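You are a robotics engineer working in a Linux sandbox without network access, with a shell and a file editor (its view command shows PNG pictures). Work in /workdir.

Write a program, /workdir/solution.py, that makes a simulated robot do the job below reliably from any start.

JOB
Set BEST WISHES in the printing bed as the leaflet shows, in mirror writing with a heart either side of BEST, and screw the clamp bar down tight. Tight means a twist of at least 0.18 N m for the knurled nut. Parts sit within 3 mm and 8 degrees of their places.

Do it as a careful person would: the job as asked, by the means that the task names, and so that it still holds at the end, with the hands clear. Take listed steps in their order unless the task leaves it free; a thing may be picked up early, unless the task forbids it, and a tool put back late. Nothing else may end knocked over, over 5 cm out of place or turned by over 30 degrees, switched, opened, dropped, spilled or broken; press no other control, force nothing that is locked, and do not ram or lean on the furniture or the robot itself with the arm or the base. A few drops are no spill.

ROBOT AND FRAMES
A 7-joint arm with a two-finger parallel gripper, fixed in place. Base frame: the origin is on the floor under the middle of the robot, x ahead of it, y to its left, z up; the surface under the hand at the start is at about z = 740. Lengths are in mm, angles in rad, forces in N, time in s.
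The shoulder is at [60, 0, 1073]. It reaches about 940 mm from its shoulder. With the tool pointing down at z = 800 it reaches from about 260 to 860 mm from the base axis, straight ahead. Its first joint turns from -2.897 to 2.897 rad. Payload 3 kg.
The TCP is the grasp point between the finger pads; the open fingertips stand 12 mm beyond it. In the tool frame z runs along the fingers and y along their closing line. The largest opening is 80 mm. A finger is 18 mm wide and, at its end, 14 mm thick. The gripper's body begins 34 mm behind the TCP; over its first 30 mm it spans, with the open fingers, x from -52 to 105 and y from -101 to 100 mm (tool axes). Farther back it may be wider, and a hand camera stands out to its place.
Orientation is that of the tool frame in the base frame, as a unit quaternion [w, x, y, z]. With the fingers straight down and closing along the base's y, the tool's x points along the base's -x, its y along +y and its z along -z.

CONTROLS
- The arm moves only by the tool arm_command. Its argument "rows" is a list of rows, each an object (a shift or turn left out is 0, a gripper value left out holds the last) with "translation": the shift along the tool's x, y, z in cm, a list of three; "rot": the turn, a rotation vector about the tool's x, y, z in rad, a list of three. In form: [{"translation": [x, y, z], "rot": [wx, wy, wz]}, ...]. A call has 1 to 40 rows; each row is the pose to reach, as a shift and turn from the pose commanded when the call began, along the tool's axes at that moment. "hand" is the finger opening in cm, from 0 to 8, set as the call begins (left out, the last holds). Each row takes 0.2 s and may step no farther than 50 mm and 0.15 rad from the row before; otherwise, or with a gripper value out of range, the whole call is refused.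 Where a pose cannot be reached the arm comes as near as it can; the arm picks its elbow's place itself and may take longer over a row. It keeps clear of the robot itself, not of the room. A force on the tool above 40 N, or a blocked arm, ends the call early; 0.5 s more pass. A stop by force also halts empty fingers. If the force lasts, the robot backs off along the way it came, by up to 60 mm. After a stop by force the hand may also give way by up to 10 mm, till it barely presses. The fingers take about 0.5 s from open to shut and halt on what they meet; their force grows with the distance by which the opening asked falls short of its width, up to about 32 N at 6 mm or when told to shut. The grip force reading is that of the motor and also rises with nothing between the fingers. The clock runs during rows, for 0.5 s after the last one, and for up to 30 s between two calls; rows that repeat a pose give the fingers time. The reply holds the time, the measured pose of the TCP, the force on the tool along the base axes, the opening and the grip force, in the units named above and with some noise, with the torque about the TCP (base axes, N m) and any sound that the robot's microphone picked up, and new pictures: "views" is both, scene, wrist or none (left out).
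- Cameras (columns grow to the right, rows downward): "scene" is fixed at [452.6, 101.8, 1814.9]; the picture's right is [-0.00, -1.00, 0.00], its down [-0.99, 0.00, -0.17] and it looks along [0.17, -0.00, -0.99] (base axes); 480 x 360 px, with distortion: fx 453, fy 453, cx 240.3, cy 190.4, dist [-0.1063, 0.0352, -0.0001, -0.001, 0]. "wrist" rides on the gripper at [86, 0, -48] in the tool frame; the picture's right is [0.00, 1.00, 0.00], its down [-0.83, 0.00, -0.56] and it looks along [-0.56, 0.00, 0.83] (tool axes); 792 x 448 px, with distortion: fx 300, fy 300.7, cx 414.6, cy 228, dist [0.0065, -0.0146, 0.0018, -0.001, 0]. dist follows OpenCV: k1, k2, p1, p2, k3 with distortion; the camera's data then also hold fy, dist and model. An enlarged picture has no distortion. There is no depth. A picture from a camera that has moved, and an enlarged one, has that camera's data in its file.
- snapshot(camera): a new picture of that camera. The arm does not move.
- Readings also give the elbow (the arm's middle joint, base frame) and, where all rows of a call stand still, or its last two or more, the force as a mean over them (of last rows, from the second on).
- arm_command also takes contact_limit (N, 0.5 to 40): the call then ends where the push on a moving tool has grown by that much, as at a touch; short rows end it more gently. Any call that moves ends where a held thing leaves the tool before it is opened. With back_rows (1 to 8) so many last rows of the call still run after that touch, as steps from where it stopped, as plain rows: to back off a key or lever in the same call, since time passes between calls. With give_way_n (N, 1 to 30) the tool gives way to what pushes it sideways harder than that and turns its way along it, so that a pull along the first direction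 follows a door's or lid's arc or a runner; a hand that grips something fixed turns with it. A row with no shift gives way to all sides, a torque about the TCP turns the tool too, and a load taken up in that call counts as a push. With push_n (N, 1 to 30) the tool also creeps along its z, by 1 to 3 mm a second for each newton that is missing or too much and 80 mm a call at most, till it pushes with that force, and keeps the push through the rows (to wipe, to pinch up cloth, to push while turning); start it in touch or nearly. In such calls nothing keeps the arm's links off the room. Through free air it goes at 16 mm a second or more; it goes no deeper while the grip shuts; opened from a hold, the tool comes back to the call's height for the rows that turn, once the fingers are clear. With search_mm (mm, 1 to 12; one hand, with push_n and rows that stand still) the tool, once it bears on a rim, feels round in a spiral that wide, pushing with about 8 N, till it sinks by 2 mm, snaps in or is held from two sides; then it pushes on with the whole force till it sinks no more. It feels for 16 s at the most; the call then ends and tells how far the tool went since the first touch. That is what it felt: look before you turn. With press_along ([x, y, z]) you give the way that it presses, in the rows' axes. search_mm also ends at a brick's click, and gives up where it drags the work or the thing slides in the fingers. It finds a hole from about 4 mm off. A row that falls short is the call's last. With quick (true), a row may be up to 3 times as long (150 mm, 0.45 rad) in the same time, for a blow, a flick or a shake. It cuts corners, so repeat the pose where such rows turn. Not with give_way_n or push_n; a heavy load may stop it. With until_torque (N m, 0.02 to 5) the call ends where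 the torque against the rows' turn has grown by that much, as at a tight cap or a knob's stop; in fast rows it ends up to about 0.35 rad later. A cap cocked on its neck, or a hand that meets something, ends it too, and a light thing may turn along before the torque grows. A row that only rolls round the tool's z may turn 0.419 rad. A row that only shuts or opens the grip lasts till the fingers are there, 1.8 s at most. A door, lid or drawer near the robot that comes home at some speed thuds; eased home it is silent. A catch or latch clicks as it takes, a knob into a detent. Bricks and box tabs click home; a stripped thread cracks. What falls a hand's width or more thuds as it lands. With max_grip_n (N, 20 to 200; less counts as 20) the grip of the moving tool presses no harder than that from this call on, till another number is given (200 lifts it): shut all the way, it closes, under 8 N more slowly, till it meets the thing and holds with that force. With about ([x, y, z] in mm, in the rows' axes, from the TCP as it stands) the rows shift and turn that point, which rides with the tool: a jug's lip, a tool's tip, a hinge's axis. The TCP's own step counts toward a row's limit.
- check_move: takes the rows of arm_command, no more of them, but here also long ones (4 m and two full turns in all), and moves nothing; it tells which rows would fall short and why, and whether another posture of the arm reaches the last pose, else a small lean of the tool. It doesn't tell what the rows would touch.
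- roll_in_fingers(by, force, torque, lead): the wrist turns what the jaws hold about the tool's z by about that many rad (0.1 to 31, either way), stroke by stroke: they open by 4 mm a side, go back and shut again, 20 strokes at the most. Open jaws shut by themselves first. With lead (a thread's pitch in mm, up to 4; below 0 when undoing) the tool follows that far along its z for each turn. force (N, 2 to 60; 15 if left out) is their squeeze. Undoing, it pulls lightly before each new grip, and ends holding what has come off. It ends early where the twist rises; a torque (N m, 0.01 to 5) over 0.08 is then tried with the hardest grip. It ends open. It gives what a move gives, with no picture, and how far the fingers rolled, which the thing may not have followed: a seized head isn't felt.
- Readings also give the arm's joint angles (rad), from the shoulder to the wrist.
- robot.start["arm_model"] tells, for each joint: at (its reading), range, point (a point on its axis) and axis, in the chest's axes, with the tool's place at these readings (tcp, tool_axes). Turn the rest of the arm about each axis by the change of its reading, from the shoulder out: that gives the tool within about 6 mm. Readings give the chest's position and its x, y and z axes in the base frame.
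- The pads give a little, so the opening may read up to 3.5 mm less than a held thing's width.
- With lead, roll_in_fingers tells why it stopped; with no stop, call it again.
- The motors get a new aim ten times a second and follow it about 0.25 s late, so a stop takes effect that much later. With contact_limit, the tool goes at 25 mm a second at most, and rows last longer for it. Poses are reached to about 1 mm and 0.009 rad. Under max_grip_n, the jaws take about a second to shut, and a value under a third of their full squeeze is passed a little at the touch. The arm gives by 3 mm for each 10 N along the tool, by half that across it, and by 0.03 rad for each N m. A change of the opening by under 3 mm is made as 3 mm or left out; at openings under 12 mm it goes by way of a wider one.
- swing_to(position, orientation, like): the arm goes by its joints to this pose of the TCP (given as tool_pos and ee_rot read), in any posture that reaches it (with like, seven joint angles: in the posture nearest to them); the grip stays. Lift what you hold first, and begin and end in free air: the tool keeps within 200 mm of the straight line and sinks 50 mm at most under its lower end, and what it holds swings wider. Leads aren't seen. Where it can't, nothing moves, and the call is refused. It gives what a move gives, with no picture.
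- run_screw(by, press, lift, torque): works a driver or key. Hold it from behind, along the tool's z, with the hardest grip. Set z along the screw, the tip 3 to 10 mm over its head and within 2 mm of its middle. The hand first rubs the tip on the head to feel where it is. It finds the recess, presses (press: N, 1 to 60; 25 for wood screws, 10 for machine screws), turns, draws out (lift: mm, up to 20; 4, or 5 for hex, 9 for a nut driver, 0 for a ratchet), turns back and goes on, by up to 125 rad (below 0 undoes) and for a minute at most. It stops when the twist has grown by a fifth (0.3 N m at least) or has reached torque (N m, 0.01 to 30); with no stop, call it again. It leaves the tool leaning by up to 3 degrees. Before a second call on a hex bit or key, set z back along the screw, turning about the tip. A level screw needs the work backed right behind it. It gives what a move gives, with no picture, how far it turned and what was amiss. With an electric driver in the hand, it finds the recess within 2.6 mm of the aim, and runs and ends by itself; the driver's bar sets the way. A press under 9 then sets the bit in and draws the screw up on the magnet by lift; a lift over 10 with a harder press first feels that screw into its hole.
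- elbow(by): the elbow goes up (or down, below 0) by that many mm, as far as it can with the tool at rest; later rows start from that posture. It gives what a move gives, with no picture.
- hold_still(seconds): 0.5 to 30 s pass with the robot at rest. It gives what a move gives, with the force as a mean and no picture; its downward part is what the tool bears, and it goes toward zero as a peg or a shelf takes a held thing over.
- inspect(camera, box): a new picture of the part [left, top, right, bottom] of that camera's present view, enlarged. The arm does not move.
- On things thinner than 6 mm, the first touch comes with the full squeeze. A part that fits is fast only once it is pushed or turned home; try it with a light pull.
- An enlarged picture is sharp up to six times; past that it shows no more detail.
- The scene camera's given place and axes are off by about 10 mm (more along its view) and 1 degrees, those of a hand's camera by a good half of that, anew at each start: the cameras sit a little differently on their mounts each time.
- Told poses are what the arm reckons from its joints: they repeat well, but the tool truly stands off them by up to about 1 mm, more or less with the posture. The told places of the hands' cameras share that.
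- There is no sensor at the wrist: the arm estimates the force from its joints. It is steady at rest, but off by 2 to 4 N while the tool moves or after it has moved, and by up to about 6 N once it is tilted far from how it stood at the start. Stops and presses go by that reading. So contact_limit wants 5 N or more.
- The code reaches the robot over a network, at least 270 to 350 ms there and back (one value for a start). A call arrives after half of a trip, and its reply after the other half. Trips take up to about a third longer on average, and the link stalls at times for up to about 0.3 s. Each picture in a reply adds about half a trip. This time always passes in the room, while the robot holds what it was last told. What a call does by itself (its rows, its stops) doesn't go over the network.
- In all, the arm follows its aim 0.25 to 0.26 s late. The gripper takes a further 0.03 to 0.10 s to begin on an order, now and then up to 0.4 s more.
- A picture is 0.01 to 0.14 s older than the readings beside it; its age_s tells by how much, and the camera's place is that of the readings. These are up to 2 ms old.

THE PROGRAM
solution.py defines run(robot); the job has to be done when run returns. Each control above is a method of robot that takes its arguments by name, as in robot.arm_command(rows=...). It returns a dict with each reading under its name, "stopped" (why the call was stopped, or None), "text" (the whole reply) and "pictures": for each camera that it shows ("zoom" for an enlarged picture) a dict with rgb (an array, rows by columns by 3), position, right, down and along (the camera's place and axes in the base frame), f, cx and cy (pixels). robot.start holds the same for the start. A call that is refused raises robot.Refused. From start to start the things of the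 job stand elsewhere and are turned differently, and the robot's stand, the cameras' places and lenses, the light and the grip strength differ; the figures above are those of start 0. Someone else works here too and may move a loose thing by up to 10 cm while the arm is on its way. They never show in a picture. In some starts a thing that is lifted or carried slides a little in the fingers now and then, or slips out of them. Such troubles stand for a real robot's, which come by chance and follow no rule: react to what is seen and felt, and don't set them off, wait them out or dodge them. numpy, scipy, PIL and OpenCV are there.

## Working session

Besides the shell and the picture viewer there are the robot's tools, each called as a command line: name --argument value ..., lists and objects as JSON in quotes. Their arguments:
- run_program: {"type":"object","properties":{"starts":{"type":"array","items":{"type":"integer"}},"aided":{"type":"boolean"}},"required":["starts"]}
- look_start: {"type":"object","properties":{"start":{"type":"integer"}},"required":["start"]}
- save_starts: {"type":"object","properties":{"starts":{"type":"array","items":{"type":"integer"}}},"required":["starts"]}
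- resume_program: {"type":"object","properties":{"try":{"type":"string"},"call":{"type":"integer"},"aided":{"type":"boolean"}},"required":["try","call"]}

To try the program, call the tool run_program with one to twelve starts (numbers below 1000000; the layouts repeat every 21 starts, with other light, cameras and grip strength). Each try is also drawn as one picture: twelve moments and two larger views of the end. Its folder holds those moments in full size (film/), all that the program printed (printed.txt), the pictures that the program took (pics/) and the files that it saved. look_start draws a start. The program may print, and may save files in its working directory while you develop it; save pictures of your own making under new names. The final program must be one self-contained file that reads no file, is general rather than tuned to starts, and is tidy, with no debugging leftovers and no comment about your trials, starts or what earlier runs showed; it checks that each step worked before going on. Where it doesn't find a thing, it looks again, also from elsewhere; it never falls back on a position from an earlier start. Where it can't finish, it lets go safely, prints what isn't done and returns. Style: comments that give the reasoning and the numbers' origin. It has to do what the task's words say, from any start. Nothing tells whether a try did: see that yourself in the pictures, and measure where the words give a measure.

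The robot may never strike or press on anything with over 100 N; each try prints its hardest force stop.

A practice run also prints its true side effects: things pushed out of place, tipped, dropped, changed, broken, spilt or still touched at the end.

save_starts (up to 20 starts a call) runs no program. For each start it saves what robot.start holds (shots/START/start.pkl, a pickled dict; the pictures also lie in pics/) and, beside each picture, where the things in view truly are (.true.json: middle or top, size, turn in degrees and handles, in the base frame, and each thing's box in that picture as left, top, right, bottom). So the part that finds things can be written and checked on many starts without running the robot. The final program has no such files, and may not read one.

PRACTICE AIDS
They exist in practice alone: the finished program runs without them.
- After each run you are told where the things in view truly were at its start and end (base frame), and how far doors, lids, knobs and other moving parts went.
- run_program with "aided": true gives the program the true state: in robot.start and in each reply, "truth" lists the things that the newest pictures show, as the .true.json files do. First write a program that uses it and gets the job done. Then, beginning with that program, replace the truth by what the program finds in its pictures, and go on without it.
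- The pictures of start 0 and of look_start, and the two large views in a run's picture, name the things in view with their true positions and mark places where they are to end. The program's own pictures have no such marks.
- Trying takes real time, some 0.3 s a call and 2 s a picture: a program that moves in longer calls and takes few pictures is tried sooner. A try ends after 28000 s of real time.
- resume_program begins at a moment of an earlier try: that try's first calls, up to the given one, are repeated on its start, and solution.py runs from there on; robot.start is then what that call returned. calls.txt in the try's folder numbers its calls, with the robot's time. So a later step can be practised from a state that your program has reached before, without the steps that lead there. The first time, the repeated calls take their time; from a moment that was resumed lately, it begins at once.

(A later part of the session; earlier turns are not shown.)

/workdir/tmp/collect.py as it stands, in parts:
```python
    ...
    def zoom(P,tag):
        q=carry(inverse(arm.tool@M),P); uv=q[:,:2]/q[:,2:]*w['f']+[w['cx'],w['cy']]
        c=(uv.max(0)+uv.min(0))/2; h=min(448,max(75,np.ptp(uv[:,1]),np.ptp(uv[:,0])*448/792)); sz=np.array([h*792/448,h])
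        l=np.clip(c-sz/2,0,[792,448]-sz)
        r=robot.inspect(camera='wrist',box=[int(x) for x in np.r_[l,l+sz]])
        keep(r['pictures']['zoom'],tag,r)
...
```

View /workdir/runs/046_start3150/film.png

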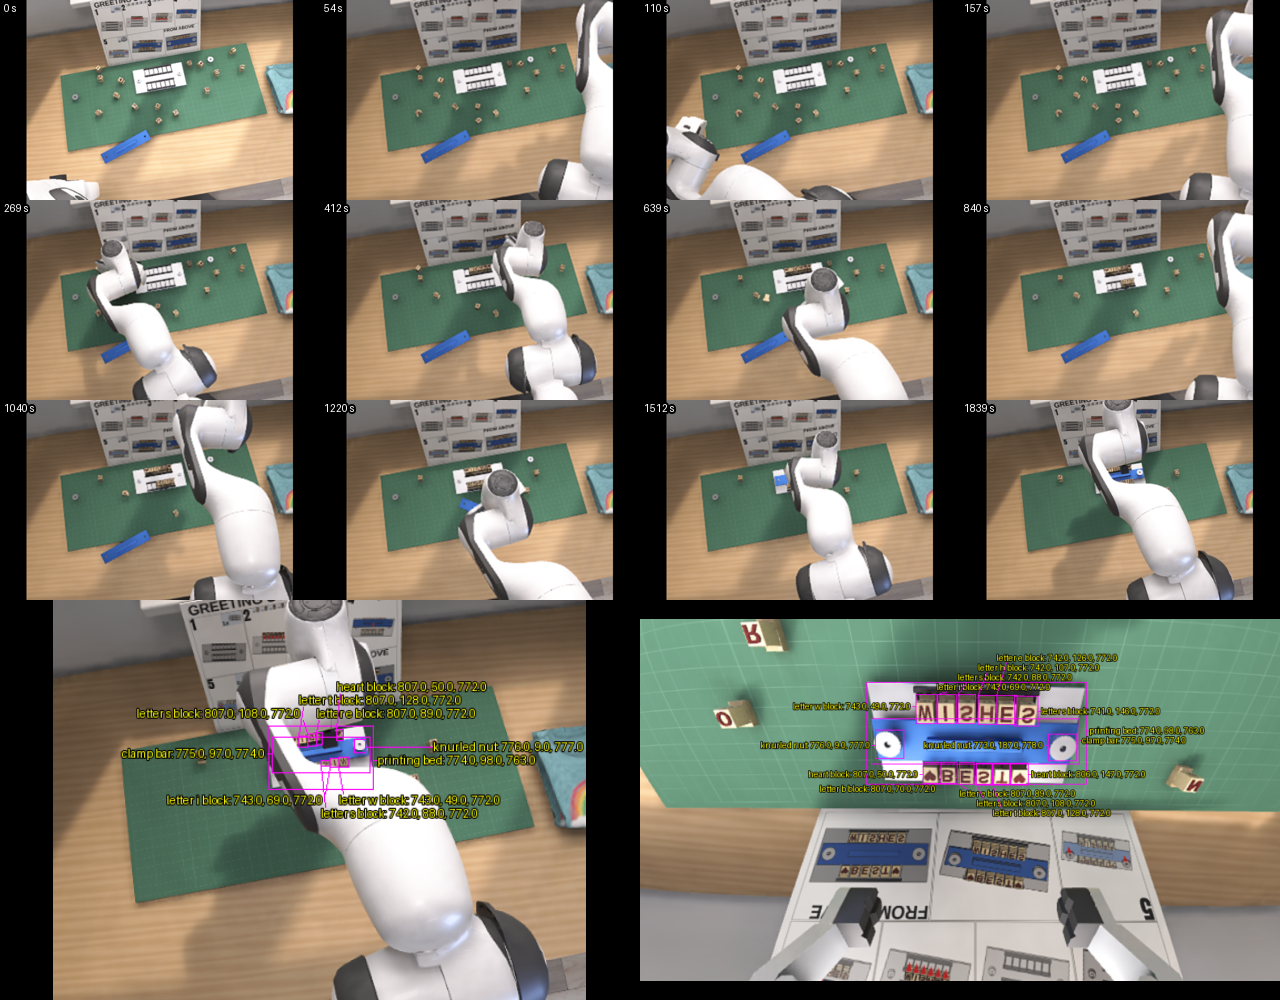

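```bash
cd /workdir && cat > tmp/meas046.py <<'E'
import numpy as np, glob, cv2
names="heart B E S T heart W I S H E S bar nut nut".split()
D={
3150:"774 98 763 -89;806 147 772 -89;807 70 772 -89;807 89 772 -89;807 108 772 -89;807 128 772 -89;807 50 772 -89;743 49 772 -89;743 69 772 -88;742 88 772 -89;742 107 772 91;742 126 772 -89;741 146 772 -89;775 97 774 -89;773 187 778 0;776 9 777 0",
3151:"701 48 763 -89;733 96 772 -89;733 19 772 -90;734 38 772 -90;734 58 772 -89;733 77 772 -89;733 0 772 -89;669 -1 772 -89;669 18 772 91;668 96 772 -89;668 57 772 91;668 76 772 -89;668 38 772 -89;701 47 774 91;702 -42 777 0;700 136 778 0",
3152:"715 100 763 -90;747 52 772 -90;747 71 772 -90;683 129 772 -90;748 109 772 -90;748 129 772 -90;748 149 772 -90;683 52 772 -90;683 71 772 90;683 149 772 -90;682 110 772 90;748 91 772 -90;683 90 772 -90;716 99 774 90;715 189 778 0;715 11 777 0",
3153:"715 150 763 -90;748 198 772 -90;747 121 772 -90;683 180 772 -90;683 198 772 -90;747 179 772 -90;747 102 772 -90;684 102 772 -90;684 120 772 90;748 160 772 -90;683 159 772 90;748 140 772 -90;683 140 772 -90;716 149 774 90;715 239 778 0;715 61 777 0",
3154:"720 122 763 -79;760 81 772 -80;757 100 772 -79;683 145 772 -79;750 138 772 -79;746 158 772 -79;742 176 772 -79;697 69 772 -79;694 88 772 -79;679 165 772 -79;686 126 772 -79;754 119 772 -79;689 107 772 -79;720 122 774 -79;703 210 778 0;736 35 777 0",
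3157:"627 128 763 -66;637 186 772 -65;669 114 772 -66;661 133 772 -66;654 150 772 -66;645 168 772 -66;677 97 772 -66;618 71 772 -66;611 88 772 -66;578 159 772 -66;594 123 772 114;586 142 772 -66;602 106 772 -66;628 129 774 114;664 47 777 0;591 209 778 0",
3158:"715 151 763 -90;747 199 772 -90;747 121 772 -90;683 180 772 -90;683 199 772 -90;747 180 772 -90;747 102 772 -90;683 102 772 -90;683 122 772 90;682 141 772 -90;683 161 772 -91;747 141 772 -90;747 160 772 -90;715 151 774 -90;715 240 778 0;715 62 777 0",
3160:"711 145 763 -112;759 178 772 -112;730 105 772 -112;692 184 772 -112;677 149 772 -112;752 159 772 -112;722 88 772 -113;663 112 772 -112;670 130 772 68;700 202 772 -111;684 166 772 68;737 123 772 -113;745 142 772 -112;711 145 774 -112;677 62 777 0;745 227 778 0",
3161:"762 200 763 93;792 251 772 -87;795 173 772 -87;728 227 772 -87;730 188 772 -87;793 231 772 -87;796 154 772 -87;733 150 772 -87;731 169 772 94;727 247 772 -87;729 208 772 -87;795 192 772 -87;794 212 772 -87;762 201 774 -87;757 289 778 0;767 111 777 0",
3162:"773 159 763 89;806 207 772 -91;804 129 772 -92;741 189 772 -91;806 169 772 -91;806 187 772 -91;804 110 772 -91;740 111 772 -91;740 130 772 -91;740 150 772 -91;740 169 772 89;806 149 772 -91;741 208 772 -91;774 158 774 -91;775 248 778 0;771 70 777 0",
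3163:"716 115 763 -91;750 163 772 -91;748 85 772 -92;748 105 772 -91;684 164 772 -91;748 143 772 -91;747 66 772 -92;683 67 772 -91;683 86 772 -92;683 106 772 -91;683 125 772 -91;684 144 772 -91;749 124 772 -91;716 114 774 89;714 26 777 0;718 204 778 0",
3167:"716 150 763 -91;749 198 772 -90;747 121 772 -91;748 139 772 -91;749 160 772 -91;748 178 772 -90;747 101 772 -91;683 102 772 -90;683 121 772 -91;683 140 772 -90;683 159 772 -90;683 179 772 -91;684 199 772 -90;716 150 774 -90;715 61 777 0;716 239 778 0"}
seats=[(n,(2.5-k)*19.5,y) for row,y in (("heart B E S T heart".split(),32.4),(list("WISHES"),-32.4)) for k,n in enumerate(row)]+[("bar",0,0),("nut",89,0),("nut",-89,0)]
for s,t in D.items():
    a=np.array([r.split() for r in t.split(';')],float); bed=a[0]; th=bed[3]-180*(bed[3]>0); c,sn=np.cos(np.radians(th)),np.sin(np.radians(th))
    dm=am=0; used=set()
    for n,p in zip(names,a[1:]):
        d=p[:2]-bed[:2]; x,y=c*d[0]+sn*d[1],-sn*d[0]+c*d[1]
        e,i=min((np.hypot(x-q[1],y-q[2]),i) for i,q in enumerate(seats) if q[0]==n); used.add(i); dm=max(dm,e)
        per=180 if n in("H","I","bar") else 360
        if n!="nut": am=max(am,abs((p[3]-th+per/2)%per-per/2))
    print(s,len(used),"seats; worst %.1f mm %.0f deg"%(dm,am))
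tiles=[]
for s in D:
    f=sorted(glob.glob(f'runs/046_start{s}/pics/*zoom.png'))[-1]; im=cv2.imread(f); k=min(480/im.shape[1],290/im.shape[0]); im=cv2.resize(im,None,fx=k,fy=k,interpolation=cv2.INTER_AREA)[::-1,::-1]
    T=np.zeros((290,480,3),np.uint8); T[:im.shape[0],:im.shape[1]]=im; cv2.putText(T,str(s),(5,20),0,0.7,(0,255,255),2); tiles.append(T)
cv2.imwrite('tmp/ends046.png',np.vstack([np.hstack(tiles[i:i+3]) for i in range(0,12,3)]))
E
python tmp/meas046.py; md5sum solution.py runs/046_start3167/solution.py; sed -n '/    def grip_on_stud/,$p' solution.py
```

```text
3150 15 seats; worst 1.4 mm 1 deg
3151 15 seats; worst 1.4 mm 1 deg
3152 15 seats; worst 1.4 mm 0 deg
3153 15 seats; worst 1.6 mm 0 deg
3154 15 seats; worst 1.3 mm 1 deg
3157 15 seats; worst 1.7 mm 1 deg
3158 15 seats; worst 0.9 mm 1 deg
3160 15 seats; worst 1.0 mm 1 deg
3161 15 seats; worst 1.3 mm 1 deg
3162 15 seats; worst 1.4 mm 1 deg
3163 15 seats; worst 1.1 mm 1 deg
3167 15 seats; worst 1.6 mm 1 deg
fd759965901e55cb86a8f5c8a95d8caf  solution.py
fd759965901e55cb86a8f5c8a95d8caf  runs/046_start3167/solution.py
    def grip_on_stud(self, nut, seat):
        """Takes hold of a nut that already sits on its stud, and screws it down."""
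        x, y, _ = (self.bed.frame @ seat.frames[0])[:3, 3]
        nut.frame = upright((x, y, nut.frame[2, 3]), 0)
        grips = [grip for grip in grips_of(NUT) if grip.final]
        for grip, _ in self.planner.moves(nut, nut.frame, grips, [Target(nut.frame, 0, None)]):
            self.confirm(nut, grip)
            self.clasp(upright(nut.frame[:3, 3], 0) @ grip.hold, grip)
            return self.screw(nut, seat)
        raise Setback("the nut on its stud can't be reached")

    def twist(self, torque):
        """Turns the gripped nut along its thread (M6, 1 mm a turn), till the last joint ends or the
        torque is met. Gives the angle at which it was met, or inf."""
        arm, first = self.arm, self.arm.joints[6]
        angles = span(0, max(arm.chain.high[6] - first, 0), 0.13)
        path = [arm.aim @ upright(Z * angle / (2 * math.pi), angle) for angle in angles]
        stop = self.go(path, until_torque=torque)
        return arm.joints[6] - first if "torque" in (stop or "") else math.inf

    def grip_anew(self, place):
        """Opens, rolls back as far as the last joint goes, and shuts again, upright at a place."""
        arm = self.arm
        self.open_fingers(NUT_GAP)
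        angles = span(0, arm.joints[6] - arm.chain.low[6], 0.4)     # a rolling row may turn 0.419
        self.go([arm.aim @ upright(0 * Z, -angle) for angle in angles])
        self.go(between(arm.aim, downward(place, heading(-arm.aim[:3, 0])), 3))
        self.go([arm.aim], 0)

    def screw(self, nut, seat):
        """Runs the nut down stroke by stroke with the hardest grip. The first nut tips the bar,
        whose other end rises by 2 mm, so the twist may grow slowly: a nut counts as tight once it
        has been snug from the start, and drawn on from there, in three strokes."""
        arm, self.load, drawn = self.arm, None, 0
        # At this height the pads span the nut wherever it is, and clear the bar's raised end.
        place = np.r_[arm.aim[:2, 3], self.bed.frame[2, 3] + NUT_HOME + 17.5]
        for count in range(24):
            if count:
                self.grip_anew(place)
            if not fills(arm.gap, NUT_WIDTH):
                raise Setback("the nut isn't between the fingers")
            snug_at = self.twist(SNUG)
            if snug_at < math.inf:
                self.twist(FIRM)
            drawn += snug_at < 1.5 and count >= 10      # the thread takes 41 rad: up to ten strokes
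            if drawn == 3:
                nut.frame = self.bed.frame @ seat.frames[0]
                return self.release(nut, seat, NUT_GAP)
        raise Setback("the nut doesn't draw tight")

    def free_hand(self):
        """After a setback: sets down what is held, or opens the fingers a little, and rises."""
        arm = self.arm
        if self.load:
            try:
                self.go(between(arm.aim, above(arm.aim, 20), 10))
                return self.set_aside()
            except Setback:
                pass
        if self.load:       # no good place: it is set down on whatever is below
            self.lower(shifted(arm.aim, Z * (MAT_TOP - self.load.corners[:, 2].min())), 20)
        if arm.tool[2, 3] < MAT_TOP + 110:
            gripping = arm.reply["gripper_force"] > 5 and arm.gap > 3
            self.let_go(min(arm.gap + 6, WIDE) if gripping else None)


def run(robot):
    job = Job(robot)
    try:
        job.work()
    finally:
        try:
            job.free_hand()
        except (Setback, robot.Refused) as setback:
            print(f"The hand couldn't be freed: {setback}")
    if job.open_seats():
        print("Not done:", ", ".join(seat.name for seat in job.open_seats()))
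    else:
        print("The type is set and the clamp bar is screwed down.")
```

View /workdir/tmp/ends046.png

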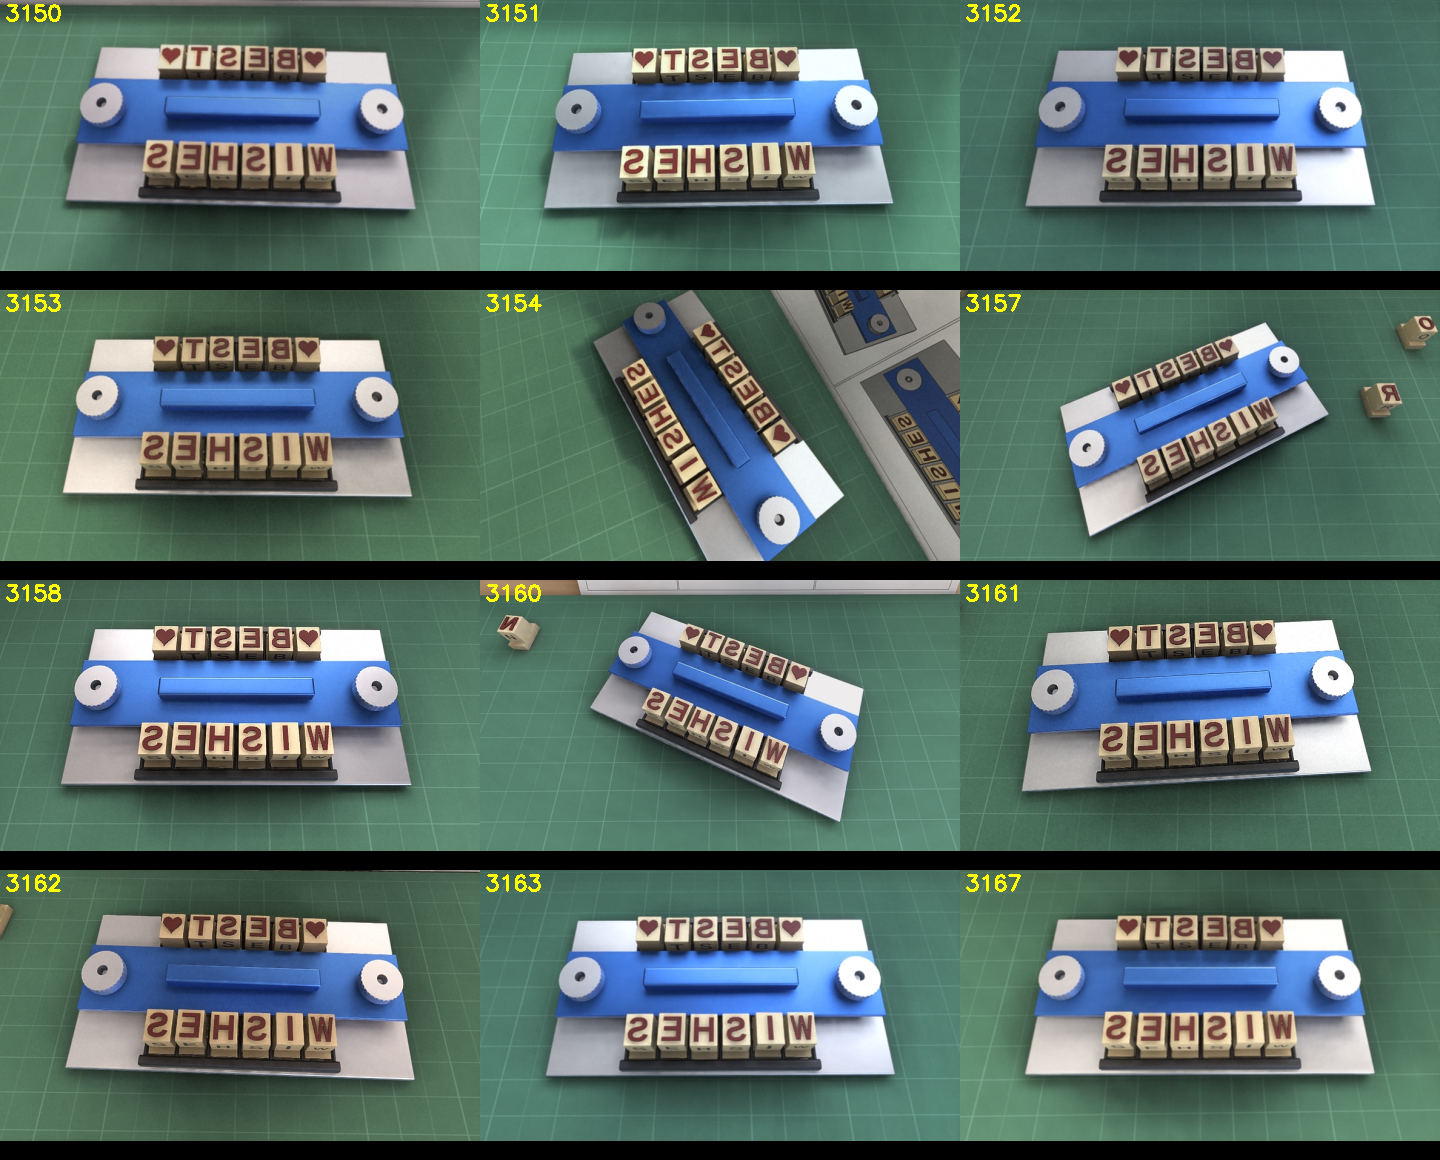

